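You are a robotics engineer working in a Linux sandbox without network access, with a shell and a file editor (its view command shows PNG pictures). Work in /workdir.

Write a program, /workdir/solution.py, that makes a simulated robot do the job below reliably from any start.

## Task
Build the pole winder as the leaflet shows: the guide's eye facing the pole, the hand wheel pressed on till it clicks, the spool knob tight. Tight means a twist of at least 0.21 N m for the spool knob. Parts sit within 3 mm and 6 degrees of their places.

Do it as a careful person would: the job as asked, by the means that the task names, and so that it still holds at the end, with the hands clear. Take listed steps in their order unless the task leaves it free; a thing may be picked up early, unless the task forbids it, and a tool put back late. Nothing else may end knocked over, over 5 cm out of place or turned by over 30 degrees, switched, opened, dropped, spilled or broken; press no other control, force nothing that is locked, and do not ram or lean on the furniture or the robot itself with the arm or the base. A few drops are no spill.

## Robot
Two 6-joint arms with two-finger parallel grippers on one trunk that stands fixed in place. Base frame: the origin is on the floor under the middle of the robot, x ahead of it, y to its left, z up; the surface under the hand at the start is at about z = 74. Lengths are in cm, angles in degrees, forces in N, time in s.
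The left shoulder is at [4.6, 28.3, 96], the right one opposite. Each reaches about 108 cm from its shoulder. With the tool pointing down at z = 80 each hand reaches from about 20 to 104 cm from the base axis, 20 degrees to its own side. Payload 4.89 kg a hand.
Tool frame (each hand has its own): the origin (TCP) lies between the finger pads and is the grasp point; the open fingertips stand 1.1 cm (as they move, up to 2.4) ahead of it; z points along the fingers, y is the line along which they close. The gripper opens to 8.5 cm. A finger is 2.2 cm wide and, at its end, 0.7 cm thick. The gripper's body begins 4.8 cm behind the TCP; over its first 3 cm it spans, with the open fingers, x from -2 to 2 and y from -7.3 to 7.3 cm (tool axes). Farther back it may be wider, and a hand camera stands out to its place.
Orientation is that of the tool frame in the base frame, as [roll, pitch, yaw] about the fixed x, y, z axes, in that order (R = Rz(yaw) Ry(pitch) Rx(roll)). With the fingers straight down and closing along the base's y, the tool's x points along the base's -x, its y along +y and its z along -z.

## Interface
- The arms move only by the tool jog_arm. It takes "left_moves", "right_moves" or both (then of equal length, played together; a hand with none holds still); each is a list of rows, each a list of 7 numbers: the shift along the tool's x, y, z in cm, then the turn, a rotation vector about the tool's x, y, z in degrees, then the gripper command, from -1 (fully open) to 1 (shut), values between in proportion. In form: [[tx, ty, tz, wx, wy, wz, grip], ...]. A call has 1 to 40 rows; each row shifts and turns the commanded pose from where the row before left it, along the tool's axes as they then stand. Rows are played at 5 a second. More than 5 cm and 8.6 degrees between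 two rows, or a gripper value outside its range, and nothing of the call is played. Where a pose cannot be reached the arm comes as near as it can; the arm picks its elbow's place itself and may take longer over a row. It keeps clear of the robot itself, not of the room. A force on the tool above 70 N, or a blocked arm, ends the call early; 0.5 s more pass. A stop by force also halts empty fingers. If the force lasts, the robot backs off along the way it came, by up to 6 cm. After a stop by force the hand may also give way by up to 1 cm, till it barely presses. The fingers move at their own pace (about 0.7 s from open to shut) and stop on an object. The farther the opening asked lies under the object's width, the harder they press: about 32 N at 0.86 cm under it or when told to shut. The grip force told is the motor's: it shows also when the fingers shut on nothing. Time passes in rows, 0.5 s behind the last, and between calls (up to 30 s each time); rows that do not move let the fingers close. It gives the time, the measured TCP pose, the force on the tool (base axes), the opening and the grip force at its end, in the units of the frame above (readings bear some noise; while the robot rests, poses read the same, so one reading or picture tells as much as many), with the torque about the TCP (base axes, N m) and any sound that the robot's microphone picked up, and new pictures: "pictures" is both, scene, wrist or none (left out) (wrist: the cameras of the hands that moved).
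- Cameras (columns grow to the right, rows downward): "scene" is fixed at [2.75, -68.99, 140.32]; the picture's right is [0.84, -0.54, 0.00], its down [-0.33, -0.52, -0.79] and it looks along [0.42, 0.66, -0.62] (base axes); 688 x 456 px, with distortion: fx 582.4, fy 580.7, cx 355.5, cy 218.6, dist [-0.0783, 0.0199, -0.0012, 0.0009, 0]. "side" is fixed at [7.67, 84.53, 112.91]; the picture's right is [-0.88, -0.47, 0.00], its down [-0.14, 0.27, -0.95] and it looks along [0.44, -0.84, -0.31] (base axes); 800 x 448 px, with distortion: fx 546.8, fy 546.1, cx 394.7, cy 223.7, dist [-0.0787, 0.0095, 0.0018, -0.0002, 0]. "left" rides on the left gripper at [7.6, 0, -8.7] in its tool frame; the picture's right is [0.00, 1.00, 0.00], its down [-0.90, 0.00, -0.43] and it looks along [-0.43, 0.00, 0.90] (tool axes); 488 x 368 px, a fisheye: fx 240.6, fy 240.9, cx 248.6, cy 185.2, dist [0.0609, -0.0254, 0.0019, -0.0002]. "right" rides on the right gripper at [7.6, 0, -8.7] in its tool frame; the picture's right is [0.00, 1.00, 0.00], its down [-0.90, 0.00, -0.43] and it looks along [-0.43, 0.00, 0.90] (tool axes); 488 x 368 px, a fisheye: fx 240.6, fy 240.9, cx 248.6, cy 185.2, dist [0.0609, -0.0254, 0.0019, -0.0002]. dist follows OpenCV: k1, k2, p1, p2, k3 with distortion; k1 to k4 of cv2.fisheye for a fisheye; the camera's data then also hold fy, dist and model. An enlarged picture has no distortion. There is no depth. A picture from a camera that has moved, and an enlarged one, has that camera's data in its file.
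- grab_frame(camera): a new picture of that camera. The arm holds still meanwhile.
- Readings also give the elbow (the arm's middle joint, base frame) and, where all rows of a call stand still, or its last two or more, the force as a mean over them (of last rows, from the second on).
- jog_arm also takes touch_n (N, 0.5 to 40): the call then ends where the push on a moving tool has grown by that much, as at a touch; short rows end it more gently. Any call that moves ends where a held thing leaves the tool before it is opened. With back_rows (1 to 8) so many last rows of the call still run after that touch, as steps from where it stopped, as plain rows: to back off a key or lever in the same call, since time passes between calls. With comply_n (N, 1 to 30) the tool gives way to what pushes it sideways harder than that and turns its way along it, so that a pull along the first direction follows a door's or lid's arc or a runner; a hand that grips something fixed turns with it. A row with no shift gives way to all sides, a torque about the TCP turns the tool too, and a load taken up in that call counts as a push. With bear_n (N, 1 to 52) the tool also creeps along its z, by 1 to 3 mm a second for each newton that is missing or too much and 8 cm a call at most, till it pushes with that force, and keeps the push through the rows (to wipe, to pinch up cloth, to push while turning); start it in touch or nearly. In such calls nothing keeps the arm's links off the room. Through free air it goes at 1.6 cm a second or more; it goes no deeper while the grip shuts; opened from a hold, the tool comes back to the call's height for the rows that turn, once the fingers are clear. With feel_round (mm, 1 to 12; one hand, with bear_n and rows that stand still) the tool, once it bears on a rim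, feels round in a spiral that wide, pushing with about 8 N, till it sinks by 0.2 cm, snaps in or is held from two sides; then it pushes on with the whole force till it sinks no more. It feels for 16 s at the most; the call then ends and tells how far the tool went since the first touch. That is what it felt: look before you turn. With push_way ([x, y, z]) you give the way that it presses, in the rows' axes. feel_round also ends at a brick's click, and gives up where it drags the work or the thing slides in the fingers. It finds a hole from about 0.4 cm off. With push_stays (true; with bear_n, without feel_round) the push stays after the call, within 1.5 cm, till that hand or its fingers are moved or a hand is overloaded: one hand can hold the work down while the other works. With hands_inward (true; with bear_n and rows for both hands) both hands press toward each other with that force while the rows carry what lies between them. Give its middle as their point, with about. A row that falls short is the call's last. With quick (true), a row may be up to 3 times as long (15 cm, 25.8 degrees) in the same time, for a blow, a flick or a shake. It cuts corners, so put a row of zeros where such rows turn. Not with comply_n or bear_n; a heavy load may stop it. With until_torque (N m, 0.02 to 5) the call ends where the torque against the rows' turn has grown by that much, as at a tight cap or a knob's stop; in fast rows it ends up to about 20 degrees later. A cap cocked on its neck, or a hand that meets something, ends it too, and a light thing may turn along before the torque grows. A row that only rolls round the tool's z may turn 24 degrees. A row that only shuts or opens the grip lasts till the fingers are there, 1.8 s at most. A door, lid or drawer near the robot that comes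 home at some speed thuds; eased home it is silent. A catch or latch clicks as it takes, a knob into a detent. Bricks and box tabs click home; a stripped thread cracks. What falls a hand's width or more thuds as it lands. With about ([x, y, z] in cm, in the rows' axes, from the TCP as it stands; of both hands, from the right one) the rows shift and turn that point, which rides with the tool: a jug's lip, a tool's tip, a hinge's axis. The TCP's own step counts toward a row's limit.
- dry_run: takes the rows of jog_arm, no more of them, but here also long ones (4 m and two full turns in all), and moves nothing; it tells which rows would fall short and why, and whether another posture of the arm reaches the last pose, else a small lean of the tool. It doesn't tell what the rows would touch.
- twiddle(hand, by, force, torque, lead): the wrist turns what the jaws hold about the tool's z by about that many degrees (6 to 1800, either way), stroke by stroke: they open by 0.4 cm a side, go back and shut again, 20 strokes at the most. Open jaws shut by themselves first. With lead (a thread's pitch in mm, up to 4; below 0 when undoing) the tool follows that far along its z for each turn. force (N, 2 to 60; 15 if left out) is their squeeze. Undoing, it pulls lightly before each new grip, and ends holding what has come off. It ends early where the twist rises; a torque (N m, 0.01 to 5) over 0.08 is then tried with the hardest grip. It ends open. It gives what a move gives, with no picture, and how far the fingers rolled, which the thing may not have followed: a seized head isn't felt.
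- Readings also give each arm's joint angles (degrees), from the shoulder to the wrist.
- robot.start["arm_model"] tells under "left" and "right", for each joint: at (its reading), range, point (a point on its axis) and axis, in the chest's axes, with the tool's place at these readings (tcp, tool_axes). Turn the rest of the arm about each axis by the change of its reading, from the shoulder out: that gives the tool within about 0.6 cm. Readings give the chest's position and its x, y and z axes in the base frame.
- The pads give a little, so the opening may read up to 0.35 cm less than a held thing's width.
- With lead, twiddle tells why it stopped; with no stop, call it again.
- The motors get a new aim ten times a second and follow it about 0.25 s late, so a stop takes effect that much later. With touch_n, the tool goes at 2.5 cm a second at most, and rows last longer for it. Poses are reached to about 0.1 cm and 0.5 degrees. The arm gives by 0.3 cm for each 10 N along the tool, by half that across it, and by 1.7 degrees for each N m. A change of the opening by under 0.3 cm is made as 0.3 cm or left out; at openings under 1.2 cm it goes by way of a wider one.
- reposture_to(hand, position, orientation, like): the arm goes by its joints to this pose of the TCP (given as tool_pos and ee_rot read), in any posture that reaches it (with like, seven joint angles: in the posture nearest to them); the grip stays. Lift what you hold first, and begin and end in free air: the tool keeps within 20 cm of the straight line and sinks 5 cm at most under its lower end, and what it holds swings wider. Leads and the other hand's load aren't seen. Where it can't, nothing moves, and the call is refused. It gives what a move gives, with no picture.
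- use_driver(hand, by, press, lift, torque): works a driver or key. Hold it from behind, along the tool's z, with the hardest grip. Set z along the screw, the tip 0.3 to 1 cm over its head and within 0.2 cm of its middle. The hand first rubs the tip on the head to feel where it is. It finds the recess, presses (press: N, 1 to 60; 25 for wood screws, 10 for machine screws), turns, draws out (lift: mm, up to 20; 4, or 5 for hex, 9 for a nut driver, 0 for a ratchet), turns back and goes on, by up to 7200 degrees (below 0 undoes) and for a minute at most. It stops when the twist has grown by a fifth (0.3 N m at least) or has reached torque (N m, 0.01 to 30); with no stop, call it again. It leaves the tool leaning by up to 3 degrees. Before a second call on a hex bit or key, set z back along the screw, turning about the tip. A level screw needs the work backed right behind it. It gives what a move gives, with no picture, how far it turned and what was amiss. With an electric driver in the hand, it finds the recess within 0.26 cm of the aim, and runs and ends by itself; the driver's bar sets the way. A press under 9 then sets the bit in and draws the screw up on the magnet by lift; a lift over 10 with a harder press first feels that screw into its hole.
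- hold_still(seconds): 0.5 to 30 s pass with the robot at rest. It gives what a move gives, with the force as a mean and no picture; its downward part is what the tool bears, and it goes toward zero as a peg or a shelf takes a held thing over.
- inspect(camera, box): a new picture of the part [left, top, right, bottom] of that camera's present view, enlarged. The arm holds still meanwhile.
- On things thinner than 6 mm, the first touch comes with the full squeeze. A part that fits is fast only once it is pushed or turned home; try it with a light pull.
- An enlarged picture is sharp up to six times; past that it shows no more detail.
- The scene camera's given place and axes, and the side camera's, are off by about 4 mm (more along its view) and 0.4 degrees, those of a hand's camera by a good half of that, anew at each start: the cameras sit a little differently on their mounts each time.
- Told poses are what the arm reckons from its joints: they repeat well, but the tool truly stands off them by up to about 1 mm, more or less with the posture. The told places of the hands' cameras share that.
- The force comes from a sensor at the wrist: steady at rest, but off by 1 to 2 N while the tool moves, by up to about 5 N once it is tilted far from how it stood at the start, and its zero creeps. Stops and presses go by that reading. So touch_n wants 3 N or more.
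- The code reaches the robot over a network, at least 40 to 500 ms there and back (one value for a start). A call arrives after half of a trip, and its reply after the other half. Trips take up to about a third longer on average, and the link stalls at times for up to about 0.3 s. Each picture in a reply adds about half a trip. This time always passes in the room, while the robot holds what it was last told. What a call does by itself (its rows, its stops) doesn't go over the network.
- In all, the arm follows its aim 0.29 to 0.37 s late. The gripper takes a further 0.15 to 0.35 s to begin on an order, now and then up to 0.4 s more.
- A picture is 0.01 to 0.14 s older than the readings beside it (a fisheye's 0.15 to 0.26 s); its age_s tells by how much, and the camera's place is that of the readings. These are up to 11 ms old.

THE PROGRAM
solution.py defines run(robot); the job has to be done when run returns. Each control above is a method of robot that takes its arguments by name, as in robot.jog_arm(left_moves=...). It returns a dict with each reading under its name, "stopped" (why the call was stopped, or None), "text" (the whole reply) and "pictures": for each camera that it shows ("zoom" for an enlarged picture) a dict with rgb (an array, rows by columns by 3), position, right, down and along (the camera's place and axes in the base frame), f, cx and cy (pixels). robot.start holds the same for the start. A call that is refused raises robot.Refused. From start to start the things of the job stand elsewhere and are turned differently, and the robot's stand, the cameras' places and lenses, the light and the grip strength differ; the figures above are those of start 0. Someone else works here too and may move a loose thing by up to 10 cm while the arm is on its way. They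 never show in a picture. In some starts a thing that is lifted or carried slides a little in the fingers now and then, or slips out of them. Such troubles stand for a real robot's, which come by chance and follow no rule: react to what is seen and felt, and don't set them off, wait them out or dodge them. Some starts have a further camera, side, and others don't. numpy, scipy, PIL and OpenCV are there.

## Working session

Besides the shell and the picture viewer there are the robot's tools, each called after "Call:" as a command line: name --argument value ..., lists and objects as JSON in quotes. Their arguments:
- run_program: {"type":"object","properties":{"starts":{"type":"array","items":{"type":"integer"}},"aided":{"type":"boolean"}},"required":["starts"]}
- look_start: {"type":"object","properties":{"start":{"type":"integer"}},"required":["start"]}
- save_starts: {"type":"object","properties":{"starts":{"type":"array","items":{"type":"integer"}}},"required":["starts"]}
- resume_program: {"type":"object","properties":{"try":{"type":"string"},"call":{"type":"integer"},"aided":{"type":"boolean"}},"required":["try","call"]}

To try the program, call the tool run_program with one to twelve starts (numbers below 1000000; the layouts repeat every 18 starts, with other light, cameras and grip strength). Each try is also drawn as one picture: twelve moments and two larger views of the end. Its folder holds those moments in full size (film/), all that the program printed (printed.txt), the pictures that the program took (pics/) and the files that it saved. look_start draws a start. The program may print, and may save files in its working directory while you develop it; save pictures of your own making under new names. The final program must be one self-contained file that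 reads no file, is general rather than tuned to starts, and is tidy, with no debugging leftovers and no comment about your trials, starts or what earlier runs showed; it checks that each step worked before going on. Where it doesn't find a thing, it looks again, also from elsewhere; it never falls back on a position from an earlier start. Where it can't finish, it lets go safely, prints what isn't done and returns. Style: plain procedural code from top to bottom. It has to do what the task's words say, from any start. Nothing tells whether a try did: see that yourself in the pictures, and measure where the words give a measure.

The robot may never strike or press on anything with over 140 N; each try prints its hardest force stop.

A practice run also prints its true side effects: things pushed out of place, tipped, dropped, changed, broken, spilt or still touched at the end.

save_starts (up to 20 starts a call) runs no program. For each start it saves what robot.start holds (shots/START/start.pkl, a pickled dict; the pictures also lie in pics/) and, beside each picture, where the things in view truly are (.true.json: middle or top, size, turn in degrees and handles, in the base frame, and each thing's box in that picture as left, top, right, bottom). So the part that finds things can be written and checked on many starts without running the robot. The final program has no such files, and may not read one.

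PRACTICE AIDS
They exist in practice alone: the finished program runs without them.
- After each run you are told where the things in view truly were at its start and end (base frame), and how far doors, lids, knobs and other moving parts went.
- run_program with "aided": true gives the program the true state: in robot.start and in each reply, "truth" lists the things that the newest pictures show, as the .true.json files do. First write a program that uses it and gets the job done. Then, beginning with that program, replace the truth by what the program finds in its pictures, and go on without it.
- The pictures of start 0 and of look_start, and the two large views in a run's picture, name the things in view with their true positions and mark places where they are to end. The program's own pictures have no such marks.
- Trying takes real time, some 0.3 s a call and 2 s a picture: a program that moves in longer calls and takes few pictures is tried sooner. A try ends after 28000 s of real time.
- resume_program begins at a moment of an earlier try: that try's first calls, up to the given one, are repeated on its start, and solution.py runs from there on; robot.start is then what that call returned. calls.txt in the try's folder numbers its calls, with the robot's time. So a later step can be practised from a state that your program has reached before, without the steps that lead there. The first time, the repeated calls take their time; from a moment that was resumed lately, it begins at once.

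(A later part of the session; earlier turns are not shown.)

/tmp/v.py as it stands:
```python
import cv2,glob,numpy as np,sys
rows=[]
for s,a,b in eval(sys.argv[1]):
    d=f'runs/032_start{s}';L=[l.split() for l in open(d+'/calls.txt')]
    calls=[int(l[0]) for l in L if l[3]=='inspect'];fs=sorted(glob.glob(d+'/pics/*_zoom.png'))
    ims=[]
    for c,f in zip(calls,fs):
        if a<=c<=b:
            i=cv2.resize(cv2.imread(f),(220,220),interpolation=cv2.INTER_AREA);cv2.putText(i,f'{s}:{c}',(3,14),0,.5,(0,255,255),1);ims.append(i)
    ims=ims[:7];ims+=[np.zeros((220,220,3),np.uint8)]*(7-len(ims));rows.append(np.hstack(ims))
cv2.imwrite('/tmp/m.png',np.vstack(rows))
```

View /tmp/m.png

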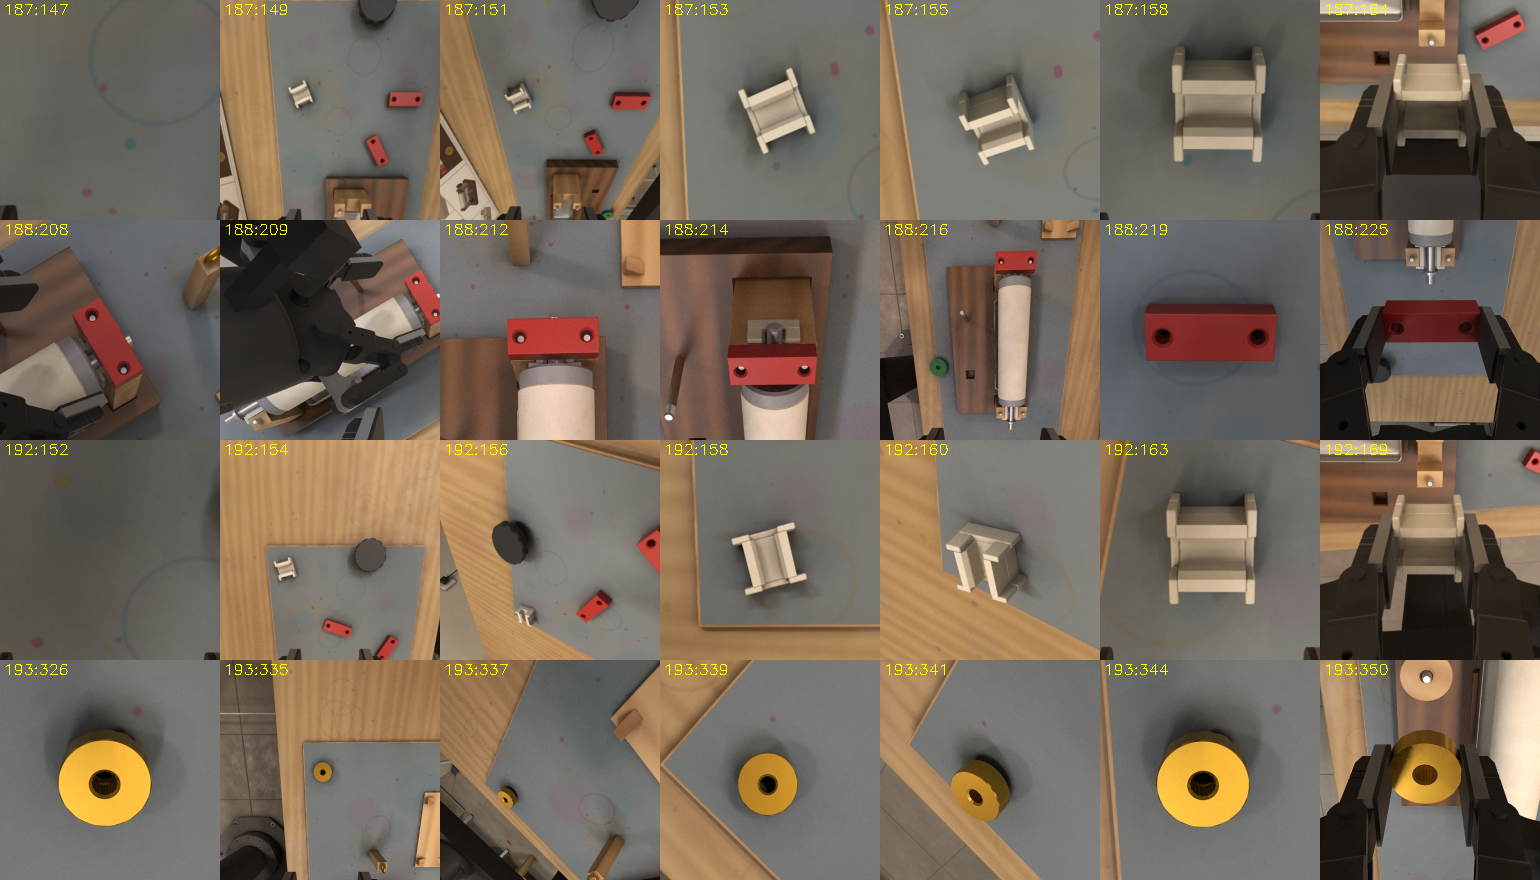

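```bash
cd /workdir && python - <<'E'
L=[l.split() for l in open('/workdir/runs/032_start189/calls.txt')]
print(' '.join(f"{l[0]}{l[3][0]}@{float(l[1]):.1f}" for l in L[268:325]))
E
python /tmp/v.py "((189,274,316),)"; python - <<'E'
import cv2
i=cv2.imread('/tmp/m.png');cv2.imwrite('/tmp/m.png',i)
E
awk '/DONE wheel/,/DONE pad/' runs/030_start171/log.txt | cut -c1-170
```

```text
269i@852.1 270i@852.2 271i@852.4 272j@860.0 273j@864.3 274j@875.3 275i@875.4 276j@879.7 277j@890.7 278i@890.8 279j@894.5 280j@898.0 281j@900.5 282j@901.9 283j@903.7 284j@906.2 285j@910.5 286j@921.3 287i@921.3 288j@925.1 289j@928.6 290j@930.7 291j@932.2 292j@934.1 293j@936.6 294j@940.9 295j@952.2 296i@952.2 297j@955.9 298j@959.1 299j@961.1 300j@962.5 301j@965.0 302j@970.2 303i@970.3 304j@975.6 305j@980.6 306i@980.7 307i@980.8 308i@980.9 309j@991.4 310j@994.1 311j@996.5 312j@998.2 313j@999.9 314j@1001.6 315j@1003.3 316j@1008.6 317j@1010.5 318j@1012.9 319i@1013.0 320i@1013.1 321j@1022.2 322j@1037.3 323i@1037.4 324j@1041.1 325j@1044.6
274   828 DONE wheel [0.06 0.17 1.59]
276   840 PLAN pad ('left', 'w', 4.0, 'cost 2.2', 'tilt 14', '') 6s
278   850   last_look q 0.85 [ 0.04  0.02 -0.06 -2.63  2.21  2.26]
281   860    . l  F [ 1. -1.  1.] w 3.64 4: the held thing left the tool 
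282   861    . l  F [ 2. -1.  0.] w 3.53 6: the held thing left the tool 
282   861    NOT holding 3.53 0.1
284   866 SEARCH pad [29.9 18.  74.9]
288   874 cand pad q 0.80/0.00 [29.6 18.  75.2] r 20 tilt 24 fallen 4s
292   888 cand pad q 0.90/0.18 [29.6 18.  75.3] r 3 tilt 24 fallen 4s
292   888   found [29.6 18.  75.3] z axis [-0.4  -0.01  0.92] true
293   898 PLAN pad ('left', 'w', 4.0, 'cost 2.3', 'tilt 16', '') 9s
295   912   last_look q 0.90 [-0.11 -0.05 -0.04 -5.4  10.93 -4.19]
296   916 PLAN pad ('left', 'w', 4.0, 'cost 3.0', 'tilt 21', '') 9s
298   930   last_look q 0.89 [ 0.01 -0.02 -0.02 -0.25 -0.72 -0.44]
301   940    . l  F [ 1. -0.  2.] w 3.67 4: the held thing left the tool 
309   960   sight q 0.60 2 slip [ 0.57  0.04 -0.11 -9.26] w 3.6
311   977   slide_in True [ 0.03 -0.06 -0.19 -0.18 -0.03  0.04]
316   981   refit pad  q 0.88 [-0.01 -0.06 -0.04 -0.13  0.41  0.  ]
316   981 DONE pad [-0.04  0.06  0.43]
```

View /tmp/m.png

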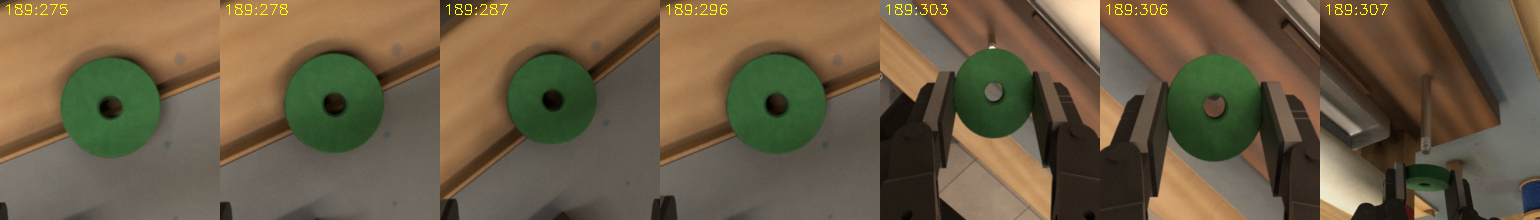

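```bash
cd /workdir && for d in runs/02[4678]_* runs/030_*; do for p in pad knob; do t=$(grep -m1 -E "cand $p .* r 52" $d/log.txt | sed -E 's/.*(q [0-9.]+).*\] r 52 tilt ([0-9]+).*/\2/'); if [ "${t:-0}" -gt 5 ]; then echo "${d:5} $p tilt $t: $(awk "/PLAN $p/,/DONE $p|FAILED $p/" $d/log.txt | grep -E 'last_look|NOT hold|  sight|SEARCH|close_on F|DROPPED' | head -9 | sed -E 's/^ *[0-9]+ +[0-9]+ +//; s/last_look q/LL/; s/NOT holding/NH/; s/sight q [0-9.]+ [0-9] slip/S/; s/ w [0-9.]+//; s/SEARCH.*/SEARCH/' | tr '\n' ';' | tr -s ' ' | cut -c1-330)"; fi; done; done
```

```text
024_start135 pad tilt 26: LL 0.89 [ 0.03 -0.12 -0.12 -2.27 3.61 4.06];LL 0.83 [ 0.04 0.04 0.04 -1.8 0.29 0.68];S [ 0.3 -0.02 -0.16 -1.32];
024_start140 pad tilt 23: LL 0.87 [ 0.02 0.03 -0.01 -0.12 -1.6 -4.9 ];S [-0.07 0.22 -0.08 2.02];NH 3.56 1.3;NH 3.56 1.3;NH 3.56 1.3;
024_start142 knob tilt 36: 
026_start153 pad tilt 26: LL 0.89 [ 0.1 -0.04 -0.11 -2.72 1.72 2.19];S [ 0.08 0.01 -0.04 -3.59];
026_start157 pad tilt 26: LL 0.88 [ 0.03 -0.05 -0.18 -0.92 -0.23 -0.27];S [-0.03 0.07 -0.06 4.23];NH 3.39 5.0;NH 3.39 5.0;NH 3.39 5.0;
026_start158 pad tilt 23: LL 0.89 [ 0.04 0.04 -0.1 -2.23 3.38 3.91];S [ 0.15 0.19 -0.04 -2.31];
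026_start160 pad tilt 29: LL 0.88 [ 0.17 -0.02 -0.12 3.73 -10.62 4.29];LL 0.86 [ 0.05 -0. 0.08 2.11 -4.7 4.41];NH 3.43 0.1;SEARCH;LL 0.80 [-0.13 0.04 -0. -0. 0. -0.3 ];S [-0.03 0.06 -0.13 -0.44];
026_start160 knob tilt 36: LL 0.89 [ 0.07 0. 0.01 0.79 -0.32 0.33];NH 0.0 21.3;SEARCH;LL 0.87 [-0.01 0.01 0. 0. -0.01 0.85];S [-0.08 0.1 0.16 -0.27];LL 0.89 [ 0. -0.13 0.07 -0.46 0.01 0. ];S [-0.03 0.14 0.13 0.77];LL 0.76 [-0.05 -0. -0. -0.01 -0. 1.34];S [-0.11 0.09 -0.1 0.67];
027_start163 pad tilt 20: LL 0.81 [-0. -0.1 -0.01 -3.22 -1.44 -0.37];DROPPED pad;NH 0.0 28.2;SEARCH;LL 0.88 [ 0.09 0.09 -0.24 0.59 0.7 0.74];S [ 0.24 0.1 -0.12 -0.88];
027_start167 pad tilt 19: LL 0.85 [-0.03 0.01 0.05 -2.88 -0.95 -0.64];S [ 0.01 0.15 0.03 -2.43];
030_start171 pad tilt 26: LL 0.85 [ 0.04 0.02 -0.06 -2.63 2.21 2.26];NH 3.53 0.1;SEARCH;LL 0.90 [-0.11 -0.05 -0.04 -5.4 10.93 -4.19];LL 0.89 [ 0.01 -0.02 -0.02 -0.25 -0.72 -0.44];S [ 0.57 0.04 -0.11 -9.26];
030_start171 knob tilt 23: LL 0.90 [-0.04 -0.05 -0.03 -2.73 1.82 1.35];S [-0.02 -0.06 0.07 0.66];LL 0.83 [-0.03 -0.03 -0. 0.01 0.02 0.86];S [-0.02 -0.01 -0.09 0.63];
030_start175 pad tilt 26: LL 0.88 [ 0.06 0.05 -0.16 -0.42 1.72 1.77];NH 3.46 0.0;SEARCH;LL 0.88 [ 0.04 0.05 -0.17 -0.92 1.16 1.2 ];S [ 0.36 -0.09 0.05 -2.69];
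030_start176 pad tilt 23: LL 0.86 [ 0.06 0.07 -0.14 -0.89 -2.14 -2.13];S [ 0.11 -0.08 -0.19 1.08];
030_start176 knob tilt 15: SEARCH;LL 0.82 [-0.02 -0. -0. -0.08 0.13 -7.1 ];S [-0.05 -0.02 0.15 0.5 ];
030_start178 pad tilt 29: LL 0.88 [ 0.05 -0. -0.11 2.56 -1.98 1.88];S [-0. -0.14 0.02 2.39];
030_start178 knob tilt 35: LL 0.90 [ 0.05 -0.12 0.06 0.39 0.07 -0.05];S [-0.08 -0.06 0.02 0.24];LL 0.90 [-0.01 0.07 -0. -0. 0.02 0.83];S [-0.05 -0.01 -0.02 1.04];
030_start181 pad tilt 19: LL 0.82 [-0.05 0.02 -0.04 -2.01 2.05 2.11];S [-0. -0.18 0.09 -2.28];
```

```bash
cd /workdir && cat > solution.py <<'E'
import cv2
def run(robot):
    s=robot.start
    print({k:s[k] for k in ('left_width','left_gripper_force','left_tool_pos','left_ee_rot','stopped')})
    r=robot.hold_still(seconds=1);print(r['left_width'],r['left_gripper_force'])
    p=robot.inspect(camera='left',box=[150,130,350,330]);cv2.imwrite('a.png',p['pictures']['zoom']['rgb'][...,::-1])
    print([t for t in p.get('truth',[]) if 'pad' in t['name']])
E
```

```text
(no output)
```

Call:
resume_program --try "032_start189" --call 282 --aided true

```text
start 189: the program ran to its end; ended at 904 s after 2 calls; force stops 0; side effects: pw board is still touched; pw felt is still touched; picture: runs/033_start189/film.png
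truly, at the start (base frame, cm): winder base middle [42.5, 1.0, 79.8], turned -90.0 degrees; drip pan middle [56.5, -2.5, 75.9], turned -90.0 degrees; upright middle [54.1, -16.3, 80.3], turned -155.0 degrees; bearing middle [51.9, -22.7, 76.0], turned -106.0 degrees; keeper middle [36.5, -20.0, 75.6], turned -90.0 degrees; upright middle [47.4, -33.5, 80.3], turned -147.0 degrees; bearing middle [35.5, -24.7, 76.0], turned 172.0 degrees; keeper middle [40.7, -28.2, 75.6], turned 6.0 degrees; wrapped pole middle [55.8, 27.3, 77.9], turned 0.0 degrees; felt brake pad middle [29.6, 18.0, 75.3], turned 166.0 degrees; twine spool middle [35.7, 34.3, 77.6], turned -173.0 degrees; twine guide middle [43.5, 23.5, 79.3], turned -90.0 degrees; hand wheel middle [39.7, -36.1, 76.3], turned -5.0 degrees; spool knob middle [29.1, 37.1, 75.2], turned -20.0 degrees; winder leaflet middle [77.8, -4.2, 87.3], turned -94.0 degrees; winder board middle [45.0, 1.0, 74.4], turned -90.0 degrees
truly, at the end (base frame, cm): winder base middle [42.5, 1.1, 79.8], turned -90.0 degrees; drip pan middle [46.2, 1.0, 78.5], turned -90.0 degrees; upright middle [46.2, -10.5, 81.1], turned 90.0 degrees; bearing middle [46.2, 12.6, 84.4], turned -90.0 degrees; keeper middle [46.2, 12.6, 86.2], turned 90.0 degrees; upright middle [46.2, 12.6, 81.1], turned 90.0 degrees; bearing middle [46.2, -10.4, 84.4], turned 90.0 degrees; keeper middle [46.2, -10.4, 86.2], turned -90.0 degrees; wrapped pole middle [46.3, 0.4, 84.8], turned 0.0 degrees; felt brake pad middle [29.3, 18.2, 75.2], turned 171.0 degrees; twine spool middle [35.7, 34.3, 77.6], turned -173.0 degrees; twine guide middle [43.5, 23.5, 79.3], turned -90.0 degrees; hand wheel middle [46.3, -13.9, 84.8], turned 0.0 degrees; spool knob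 middle [29.1, 37.1, 75.2], turned -20.0 degrees; winder board middle [45.0, 1.0, 74.4], turned -90.0 degrees; pole rest middle [55.6, 28.0, 75.7], turned -90.0 degrees
{'left_width': 3.81, 'left_gripper_force': 0.7, 'left_tool_pos': [29.44, 17.56, 77.15], 'left_ee_rot': [163.2, -2.0, 161.7], 'stopped': 'stopped in row 4 (left hand): the held thing left the tool; the commanded pose is now the measured one'}
3.81 8.9
[{'name': 'felt brake pad', 'centre': [29.3, 18.2, 75.2], 'size': [4.0, 4.0, 1.0], 'yaw': 171.0, 'tilt': 22, 'foot_top_z': [73.8, 76.5]}]
```

```bash
cd /workdir && cp keep/final_a.py solution.py && md5sum solution.py keep/final_a.py && wc -l solution.py && python dev/lint.py
```

```text
61845f730dc378929e167bb9d8d81b51  solution.py
61845f730dc378929e167bb9d8d81b51  keep/final_a.py
1899 solution.py
unused top ['run']
dup []
long [] 1900
[]
```

```bash
cd /workdir && wc -l src/*.py && sed -n 1,420p solution.py
```

```text
   58 src/a_head.py
  165 src/b_shapes.py
  282 src/c_fit.py
   90 src/d_arm.py
   82 src/e_move.py
  200 src/f_world.py
  251 src/g_plan.py
  222 src/h_look.py
  421 src/i_hands.py
  128 src/j_job.py
 1899 total
"""Builds the pole winder of the leaflet with two arms and their hand cameras.

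Every part is known by its shape. Its pose (a 4x4 matrix in the base frame, cm) is found by fitting
the edges of that shape to pictures: where it lies, how it sits in the fingers and where it ended up.
"""
from itertools import islice, product

import cv2
import numpy as np
from scipy.spatial.transform import Rotation

HANDS = ("left", "right")
X, Y, Z = np.eye(3)


# ---------------------------------------------------------------- poses

def pose(xyz=(0, 0, 0), turn=(0, 0, 0)):
    """The pose with this origin and this rotation vector (degrees)."""
    T = np.eye(4)
    T[:3, :3] = cv2.Rodrigues(np.radians(np.asarray(turn, float)))[0]
    T[:3, 3] = xyz
    return T


def inverse(T):
    back = np.eye(4)
    back[:3, :3] = T[:3, :3].T
    back[:3, 3] = -T[:3, 3] @ T[:3, :3]
    return back


def apply(T, points):
    return np.asarray(points, float) @ T[:3, :3].T + T[:3, 3]


def shifted(T, by):
    """The pose moved along the base axes."""
    return pose(by) @ T


def turn_of(T):
    return Rotation.from_matrix(T[:3, :3]).as_rotvec(degrees=True)


def unit(v):
    return np.asarray(v, float) / max(np.linalg.norm(v), 1e-9)


def angle(a, b):
    return np.degrees(np.arccos(np.clip(unit(a) @ unit(b), -1, 1)))


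def gap(A, B):
    """Distance and angle between two poses."""
    return np.linalg.norm(A[:3, 3] - B[:3, 3]), np.linalg.norm(turn_of(inverse(A) @ B))


# ---------------------------------------------------------------- the shapes of the parts
# A solid is a row: middle (3), half sizes (3), 1 for a rod along z or 0 for a box, colour.
# An edge point is a row: place (3), direction (3). A part's origin is the middle of its foot.

WALNUT, BEECH, WHITE, RED, STEEL, BLACK, GREEN, BLUE, BRASS, SLATE = range(10)

# For each colour, the ranges of log(red / green), log(blue / green) and log(brightness).
COLOURS = np.array([
    [(0.15, 0.45), (-0.38, -0.08), (3.4, 5.05)], [(0.12, 0.42), (-0.60, -0.18), (3.8, 5.6)],
    [(-0.03, 0.16), (-0.22, 0.02), (4.50, 5.7)], [(0.50, 1.50), (-0.30, 0.15), (3.0, 5.6)],
    [(-0.07, 0.17), (-0.20, 0.07), (3.50, 5.7)], [(-0.07, 0.15), (-0.14, 0.10), (2.3, 4.7)],
    [(-0.90, -0.3), (-0.70, -0.20), (3.0, 5.4)], [(-0.70, -0.05), (0.22, 1.00), (3.0, 5.4)],
    [(0.10, 0.60), (-1.80, -0.52), (3.00, 5.6)], [(-0.10, 0.10), (-0.12, 0.10), (4.1, 5.3)]])


def box(colour, x, y, z):
    """A box; each side is a range, or a half size about zero."""
    spans = [(-side, side) if np.isscalar(side) else side for side in (x, y, z)]
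    return [*np.mean(spans, axis=1), *np.ptp(spans, axis=1) / 2, 0, colour]


def rod(colour, radius, z, x=0, y=0):
    return [x, y, np.mean(z), radius, radius, np.ptp(z) / 2, 1, colour]


def line(a, b):
    a, b = np.array(a, float), np.array(b, float)
    length = np.linalg.norm(b - a)
    count = int(min(length / 0.27, 4 * length ** 0.5 + 2)) + 1
    share = (np.arange(count)[:, None] + 0.5) / count
    return np.hstack([a + share * (b - a), np.tile(unit(b - a), (count, 1))])


def ring(radius, z, x=0, y=0):
    a = np.linspace(0, 2 * np.pi, 4 * int(2.5 + 4 * radius), endpoint=False)
    return np.column_stack([x + radius * np.cos(a), y + radius * np.sin(a), z + 0 * a, -np.sin(a), np.cos(a), 0 * a])


def frame(x, y, z, half_x, half_y, corner=0.0):
    """A level rectangle, with its rounded corners left out."""
    along_x = [line((x - half_x + corner, y + s * half_y, z), (x + half_x - corner, y + s * half_y, z)) for s in SIDES]
    along_y = [line((x + s * half_x, y - half_y + corner, z), (x + s * half_x, y + half_y - corner, z)) for s in SIDES]
    return np.vstack(along_x + along_y)


def distance(points, solids):
    """How far each point is from the nearest solid; below zero inside one."""
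    off = points[:, None] - solids[:, :3]
    out = np.abs(off) - solids[:, 3:6]
    is_rod = solids[:, 6] > 0
    out[:, is_rod, 0] = np.linalg.norm(off[:, is_rod, :2], axis=2) - solids[is_rod, 3]
    out[:, is_rod, 1] = -1e3
    return (np.linalg.norm(np.maximum(out, 0), axis=2) + np.minimum(out.max(2), 0)).min(1)


def creases(solids):
    """The edge points of the solids taken as one body."""
    edges = []
    for *middle, hx, hy, hz, is_rod, _ in solids:
        if is_rod:
            rims = np.vstack([ring(hx, middle[2] + s * hz, *middle[:2]) for s in SIDES])
            edges.append(np.hstack([rims, np.cross(rims[:, 3:], Z)]))
            continue
        for k in range(3):
            u, v, w = np.roll(np.diag([hx, hy, hz]), k, axis=0)
            four = np.vstack([line(middle + i * v + j * w - u, middle + i * v + j * w + u) for i, j in CORNERS])
            edges.append(np.hstack([four, np.tile(unit(v), (len(four), 1))]))
    edges = np.vstack(edges)
    first, second = edges[:, 6:], np.cross(edges[:, 3:6], edges[:, 6:])
    filled = sum(distance(edges[:, :3] + 0.03 * (i * first + j * second), solids) < 0 for i, j in CORNERS)
    edges = edges[filled % 2 == 1, :6]
    return edges[np.unique(np.round(edges[:, :3] / 0.2 + 0.13), axis=0, return_index=True)[1]]


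def skin(solids):
    """Points spread over the solids' faces, each with its colour."""
    spots = []
    for *middle, hx, hy, hz, is_rod, colour in solids:
        half = np.array([hx, hy, hz])
        if is_rod:
            local = [ring(hx, z)[::3, :3] for z in np.linspace(-hz, hz, int(hz) + 3)[1:-1]]
            local += [ring(0.65 * hx, s * hz)[::3, :3] for s in SIDES]
        else:
            ticks = [np.linspace(-h, h, int(2 * h ** 0.5) + 3)[1:-1] for h in half]
            local = [np.stack(np.meshgrid(*ticks[:k], [s * half[k]], *ticks[k + 1:]), -1).reshape(-1, 3)
                     for k in range(3) for s in SIDES]
        points = np.vstack(local) + middle
        spots.append(np.column_stack([points, np.full(len(points), colour)]))
    spots = np.vstack(spots)
    return spots[distance(spots[:, :3], solids) > -0.01]


def shape_of(solids, marks=(), edges=None, wire=None, spin=180, usual=((0, 0, 0),), fallen=()):
    """marks: further edges; wire: the middle line and radius of a bent wire; spin: the turn about z that leaves
    the shape as it was (0: any); usual, fallen: the turns in which it may rest."""
    solids = np.array(solids, float)
    low, high = (solids[:, :3] - solids[:, 3:6]).min(0), (solids[:, :3] + solids[:, 3:6]).max(0)
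    return dict(solids=solids, edges=np.vstack([creases(solids) if edges is None else edges, *marks]),
                wire=wire, skin=skin(solids), middle=(low + high) / 2, size=high - low, spin=spin,
                usual=usual, fallen=fallen)


SIDES = (-1, 1)
CORNERS = [(i, j) for i in SIDES for j in SIDES]
FLAT, LEANING, ON_BACK, ON_SIDE, OVER = (0, 0, 0), (30, 0, 0), (0, 90, 0), (90, 0, 0), (180, 0, 0)

BOARD_THICK, LEAFLET_LEAN = 0.9, 63

# In the base's frame the pole runs along x, with the hand wheel toward +x.
BASE_TOP, SOCKET_FLOOR, POST_TOP, RAIL_HEIGHT = 2.5, 0.78, 9.9, 0.68
RAILS = (BASE_TOP, BASE_TOP + RAIL_HEIGHT)
POLE_LINE, UPRIGHT_AT = 3.6, 11.5
GUIDE_AT, POST_AT = (5.5, -4.6), (-5.5, -4.6)
NOTCH, PRONG_TOP, SHAFT_SEAT, COLLAR, SHAFT_END = 7.55, 9.83, 1.5, 13.6, 15.0

SHAPES = {
    "base": shape_of(
        [box(WALNUT, 14.5, 8, (0, BASE_TOP)), rod(STEEL, 0.39, (BASE_TOP, POST_TOP - 0.1), *POST_AT),
         *[box(WALNUT, 3.95, (POLE_LINE + s * 2.92, POLE_LINE + s * 3.46), RAILS) for s in SIDES],
         *[box(WALNUT, (s * 8.62, s * 9.14), (POLE_LINE - 2, POLE_LINE + 2), RAILS) for s in SIDES]],
        [*[frame(s * UPRIGHT_AT, POLE_LINE, BASE_TOP, 1.29, 2.99) for s in SIDES],
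         frame(*GUIDE_AT, BASE_TOP, 0.97, 0.97), ring(0.3, POST_TOP, *POST_AT)], spin=360),
    "upright": shape_of(
        [box(BEECH, 1.1, 2.8, (0, NOTCH)), *[box(BEECH, 1.1, (s * 1.27, s * 2.8), (NOTCH, PRONG_TOP)) for s in SIDES],
         *[rod(STEEL, 0.3, (PRONG_TOP, 10.67), 0, s * 2.05) for s in SIDES]],
        [ring(0.2, 10.77, 0, s * 2.05) for s in SIDES], fallen=(ON_BACK, ON_SIDE)),
    "pan": shape_of(
        [box(STEEL, 8.5, 2.8, (0, 0.1)), *[box(STEEL, 8.5, (s * 2.7, s * 2.8), (0, 2)) for s in SIDES],
         *[box(STEEL, (s * 8.4, s * 8.5), 2.8, (0, 2)) for s in SIDES]],
        edges=np.vstack([frame(0, 0, 2, 8.5, 2.8, 0.6), frame(0, 0, 0, 8.5, 2.8, 0.6)])),
    "bearing": shape_of(
        [box(WHITE, 1.47, 1.2, (0, 0.95)), *[box(WHITE, 1.16, (s * 0.54, s * 1.2), (0.95, 1.93)) for s in SIDES],
         *[box(WHITE, 1.16, (s * 0.75, s * 1.2), (1.93, 2.18)) for s in SIDES],
         *[box(WHITE, (i * 1.16, i * 1.47), (j * 0.76, j * 1.69), (0, 2.18)) for i, j in CORNERS]],
        fallen=(ON_BACK, ON_SIDE, OVER)),
    "pole": shape_of(
        [rod(WHITE, 2.5, (-8.58, 8.58)), rod(STEEL, 2.38, (-9.76, 9.76)), rod(STEEL, 0.48, (9.76, SHAFT_END)),
         rod(STEEL, 0.48, (-13.48, -9.76)), rod(STEEL, 0.89, (13.22, COLLAR))], spin=0, usual=(ON_BACK,)),
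    "collar": shape_of([rod(STEEL, 0.89, (13.22, COLLAR)), rod(STEEL, 0.48, (COLLAR, SHAFT_END))]),
    "keeper": shape_of(
        [box(RED, 1.1, 2.8, (0, 1.4))], [ring(0.46, z, 0, s * 2.05) for s in SIDES for z in (0, 1.4)],
        fallen=(ON_BACK, ON_SIDE)),
    "wheel": shape_of(
        [rod(BLACK, 2.78, (1.66, 2.7)), rod(BLACK, 1.22, (0, 1.66))], [ring(2.61, 2.88)],
        spin=0, fallen=(ON_BACK, OVER, (45, 0, 0), (160, 0, 0))),
    "pad": shape_of(
        [rod(GREEN, 2, (0, 0.97))], [ring(0.5, z) for z in (0, 0.97)],
        spin=0, usual=(FLAT, LEANING), fallen=(ON_BACK,)),
    "spool": shape_of(
        [rod(BEECH, 2.2, (0, 0.45)), rod(BLUE, 1.97, (0.45, 5.03)), rod(BEECH, 2.2, (5.03, 5.47))],
        [ring(0.57, z) for z in (0, 5.47)], spin=0, fallen=(ON_BACK,)),
    "knob": shape_of(
        [rod(BRASS, 1.57, (0.6, 1.7)), rod(BRASS, 0.9, (0, 0.6))], [ring(0.53, z) for z in (0, 1.7)],
        spin=0, usual=(FLAT, LEANING), fallen=(ON_BACK, OVER, (150, 0, 0))),
    "guide": shape_of(
        [box(BEECH, 0.8, 0.8, (0, 6.95))],
        wire=(ring(0.7, 0)[:, [0, 2, 1, 3, 5, 4]] + [0, 0, 7.83, 0, 0, 0], 0.2), fallen=(ON_BACK, ON_SIDE)),
    "board": shape_of([box(SLATE, 43, 15, (-BOARD_THICK, 0))], edges=frame(0, 0, 0, 42.95, 14.95)),
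    "leaflet": shape_of([box(WHITE, 21, 14.85, (-0.3, 0))], edges=frame(0, 0, 0, 21, 14.85)),
    "rest": shape_of(
        [box(BEECH, 7.5, 3.2, (0, 0.4)),
         *[box(BEECH, (i * 5.7, i * 6.8), (j * 1.5, j * 2.8), (0.4, 1.7)) for i, j in CORNERS]]),
}


# ---------------------------------------------------------------- fitting shapes to pictures

WIDE = (0.8, 0.6, 0.45, 0.3, 0.2, 0.15, 0.1)    # how far (cm) the rounds of a fit look for edges
COARSE = (0.4, 0.3, 0.25, 0.2, 0.15, 0.1)
FINE = (0.15, 0.1, 0.08, 0.06, 0.05, 0.05)
FAINT, CONVINCING, CLEAR, SURE = 0.2, 0.35, 0.5, 0.65       # grades of the quality of a match


def project(pic, points):
    """Pixels of base-frame points in an enlarged picture; points behind the camera land far off it."""
    v = apply(inverse(pic["T"]), points).reshape(-1, 3)
    return v[:, :2] / np.maximum(v[:, 2:], 1e-3) * pic["f"] + [pic["cx"], pic["cy"]]


def rays(pic, pixels):
    return np.column_stack([(pixels - [pic["cx"], pic["cy"]]) / pic["f"], np.ones(len(pixels))]) @ pic["T"][:3, :3].T


def in_picture(pic, pixels, margin=3):
    rows, columns = pic["rgb"].shape[:2]
    return np.all((pixels > margin) & (pixels < [columns - 1 - margin, rows - 1 - margin]), axis=-1)


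def sample(image, pixels):
    """The image's values at these pixels, which may have any shape."""
    flat = pixels.reshape(-1, 2).astype(np.float32)
    flat = np.vstack([flat, np.zeros((512 - len(flat) % 512, 2), np.float32)]).reshape(-1, 512, 2)
    values = cv2.remap(image, flat, None, cv2.INTER_LINEAR, borderMode=cv2.BORDER_REPLICATE)
    values = values.reshape(-1, *image.shape[2:])[:pixels.size // 2]
    return values.reshape(*pixels.shape[:-1], *image.shape[2:])


def slopes(pic):
    """Slopes of the three colours along the columns and the rows, in units of the picture's grain."""
    if "slopes" not in pic:
        logs = cv2.GaussianBlur(np.log(pic["rgb"].astype(np.float32) + 30), (0, 0), 0.9)
        both = [cv2.Sobel(logs, cv2.CV_32F, 1, 0) / 8, cv2.Sobel(logs, cv2.CV_32F, 0, 1) / 8]
        grain = max(float(np.median(np.linalg.norm(both[0], axis=2))), 0.004)
        pic["slopes"] = [slope / grain for slope in both]
    return pic["slopes"]


def hidden(points, eye, solids):
    """Which of the points the solids hide from the eye (all in one frame)."""
    start = points[:, None] - solids[:, :3]
    way = (eye - points)[:, None] + 1e-9
    half = solids[:, 3:6] - 0.015
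    low, high = (-half - start) / way, (half - start) / way
    enter, leave = np.minimum(low, high).max(2), np.maximum(low, high).min(2)
    a = (way[..., :2] ** 2).sum(2)
    b = (start[..., :2] * way[..., :2]).sum(2)
    spread = b * b - a * ((start[..., :2] ** 2).sum(2) - half[:, 0] ** 2)
    root = np.sqrt(np.maximum(spread, 0))
    is_rod = solids[:, 6] > 0
    enter = np.where(is_rod, np.maximum(enter, (-b - root) / a), enter)
    leave = np.where(is_rod, np.minimum(leave, (-b + root) / a), leave)
    return ((leave > np.maximum(enter, 0)) & (enter < 1)).any(1)


def unblocked(pic, points, others):
    """Which base-frame points are in the picture and not behind one of the others (solids, pose) or a finger."""
    free = in_picture(pic, project(pic, points))
    for solids, T in [*others, *pic.get("fingers", [])]:
        if free.any():
            back = inverse(T)
            free[free] = ~hidden(apply(back, points[free]), apply(back, pic["T"][:3, 3]), solids)
    return free


def outline(shape, eye):
    """The shape's edge points, and the flanks of its rods and wires, that an eye at this place (own frame) sees."""
    edges = [shape["edges"]]
    for x, y, z, radius, _, half, is_rod, _ in shape["solids"]:
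        away = np.hypot(eye[0] - x, eye[1] - y)
        if is_rod and away > 1.5 * radius and half > 0.25:
            for side in SIDES:
                a = np.arctan2(eye[1] - y, eye[0] - x) + side * np.arccos(radius / away)
                foot = np.array([x + radius * np.cos(a), y + radius * np.sin(a), z])
                edges.append(line(foot - half * Z, foot + half * Z))
    if shape["wire"]:
        middle, radius = shape["wire"]
        aside = np.cross(middle[:, 3:], middle[:, :3] - eye)
        aside *= radius / np.linalg.norm(aside, axis=1, keepdims=True)
        edges += [middle + side * np.hstack([aside, 0 * aside]) for side in SIDES]
    edges = np.vstack(edges)
    edges = edges[~hidden(edges[:, :3], eye, shape["solids"])]
    sight = edges[:, :3] - eye
    return edges[np.abs((sight * edges[:, 3:]).sum(1)) < 0.96 * np.linalg.norm(sight, axis=1)]


def seen_edges(shape, T, pic, others=()):
    """The shape's edge points (own frame) that this picture should show, and their directions."""
    edges = outline(shape, apply(inverse(T), pic["T"][:3, 3]))
    edges = edges[unblocked(pic, apply(T, edges[:, :3]), others)]
    return edges[:, :3], edges[:, 3:]


def edge_pixels(pic, points, directions, T):
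    """Where edge points fall in the picture, and the unit vectors along the edges there."""
    at = project(pic, apply(T, points))
    along = project(pic, apply(T, points + 0.01 * directions)) - at
    return at, along / np.maximum(np.linalg.norm(along, axis=1, keepdims=True), 1e-9)


def match_edges(shape, T, pic, reach, others=()):
    """For each visible edge point, the picture's nearest clear edge within about reach (cm) of it."""
    if not in_picture(pic, project(pic, apply(T, shape["edges"][:, :3]))).any():
        return None
    points, directions = seen_edges(shape, T, pic, others)
    if len(points) < 5:
        return None
    at, along = edge_pixels(pic, points, directions, T)
    across = along[:, ::-1] * [-1, 1]
    scale = pic["f"] / np.linalg.norm(apply(T, points).mean(0) - pic["T"][:3, 3])
    width = max(reach * scale, 1.3)
    steps = np.arange(-np.ceil(2 * width) - 1, np.ceil(2 * width) + 2)
    span = np.array([-1, 0, 1]) * np.clip(0.06 * scale, 0.7, 3)
    grid = at[:, None, None] + steps[:, None, None] * across[:, None, None] + span[:, None] * along[:, None, None]
    gx, gy = (sample(slope, grid).mean(2) for slope in slopes(pic))
    strength, askew = (np.linalg.norm(gx * v[:, :1, None] + gy * v[:, 1:, None], axis=2) for v in (across, along))
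    before, here, after = strength[:, :-2], strength[:, 1:-1], strength[:, 2:]
    clear = np.where((here >= before) & (here > after), np.maximum(here - 1.2 - 2 * askew[:, 1:-1], 0), 0)
    shift = steps[1:-1] + 0.5 * (after - before) / np.maximum(2 * here - before - after, 1e-6)
    merit = clear / (clear + 4) * np.exp(-0.5 * np.minimum((shift / width) ** 2, 50))
    best = np.arange(len(points)), merit.argmax(1)
    shift = np.where(clear[best] > 0, shift[best], 0)
    return dict(pic=pic, points=points, across=across, goal=at + shift[:, None] * across, scale=scale, width=width,
                weight=clear[best] / (clear[best] + 3) / (1 + (1.5 * shift / width) ** 2),
                hit=np.minimum(clear[best] / 1.5, 1) * np.exp(-0.5 * (shift / width) ** 2))


def misfit(match, T):
    """The weighted distances between the shape's edge points and their matches."""
    pixels = project(match["pic"], apply(T, match["points"]))
    miss = ((pixels - match["goal"]) * match["across"]).sum(1) / match["width"]
    return 2 * np.sqrt(match["weight"]) * miss


def least_squares(residual, x, rounds=3):
    """Gauss-Newton steps with slopes by differences."""
    for _ in range(rounds):
        r = residual(x)
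        J = np.column_stack([(residual(x + 1e-3 * e) - r) / 1e-3 for e in np.eye(len(x))])
        x = x - np.linalg.solve(J.T @ J + 1e-6 * np.eye(len(x)), J.T @ r)
    return x


def matches_in(pics, shape, T, reach, others=()):
    return [match for match in (match_edges(shape, T, pic, reach, others) for pic in pics) if match]


def fit(shape, T, pics, spread, reaches, others=(), pivot=None):
    """The pose near T that fits the pictures best.

    spread: how far it may well be off along (cm) and about (degrees) the axes of pivot, which by default are the
    base axes at the shape's middle. reaches: how far each round looks for edges.
    """
    pivot = pose(apply(T, shape["middle"])) if pivot is None else pivot
    local = inverse(pivot) @ T
    spread = np.asarray(spread, float)
    change = np.zeros(6)

    def moved(x):
        return pivot @ pose(x[:3] * spread[:3], x[3:] * spread[3:]) @ local

    for reach in reaches:
        matches = matches_in(pics, shape, moved(change), reach, others)
        change = least_squares(lambda x: np.concatenate([x] + [misfit(m, moved(x)) for m in matches]), change, 1)
    return moved(change)


def colour_share(shape, T, pics, others=()):
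    """How well the pictures show the shape's colours where its faces should be (0 to 1)."""
    shares = [[]]
    for pic in pics:
        spots = shape["skin"][in_picture(pic, project(pic, apply(T, shape["skin"][:, :3])))]
        spots = spots[~hidden(spots[:, :3], apply(inverse(T), pic["T"][:3, 3]), shape["solids"])]
        spots = spots[unblocked(pic, apply(T, spots[:, :3]), others)]
        if len(spots):
            if "soft" not in pic:
                pic["soft"] = np.log(cv2.GaussianBlur(pic["rgb"].astype(np.float32), (0, 0), 1.0) + 10)
            red, green, blue = sample(pic["soft"], project(pic, apply(T, spots[:, :3]))).T
            seen = np.column_stack([red - green, blue - green, (red + green + blue) / 3])
            low, high = COLOURS[spots[:, 3].astype(int)].transpose(2, 0, 1)
            shares.append(np.exp(-(((seen - np.clip(seen, low, high)) / [0.06, 0.06, 0.2]) ** 2).sum(1)))
    shares = np.concatenate(shares)
    return shares.mean() if len(shares) else 0.0


def quality(shape, T, pics, others=(), reach=0.08):
    """How well the pictures bear out this pose, by edges and colours (0 to 1)."""
    hits = np.concatenate([[]] + [m["hit"] for m in matches_in(pics, shape, T, reach, others)])
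    return hits.sum() / (len(hits) + 6) * min(1.0, 0.15 + 1.1 * colour_share(shape, T, pics, others))


def likeliest(shape, poses, pics, others, count):
    """So many of the poses: those that, roughly, match the pictures best."""
```

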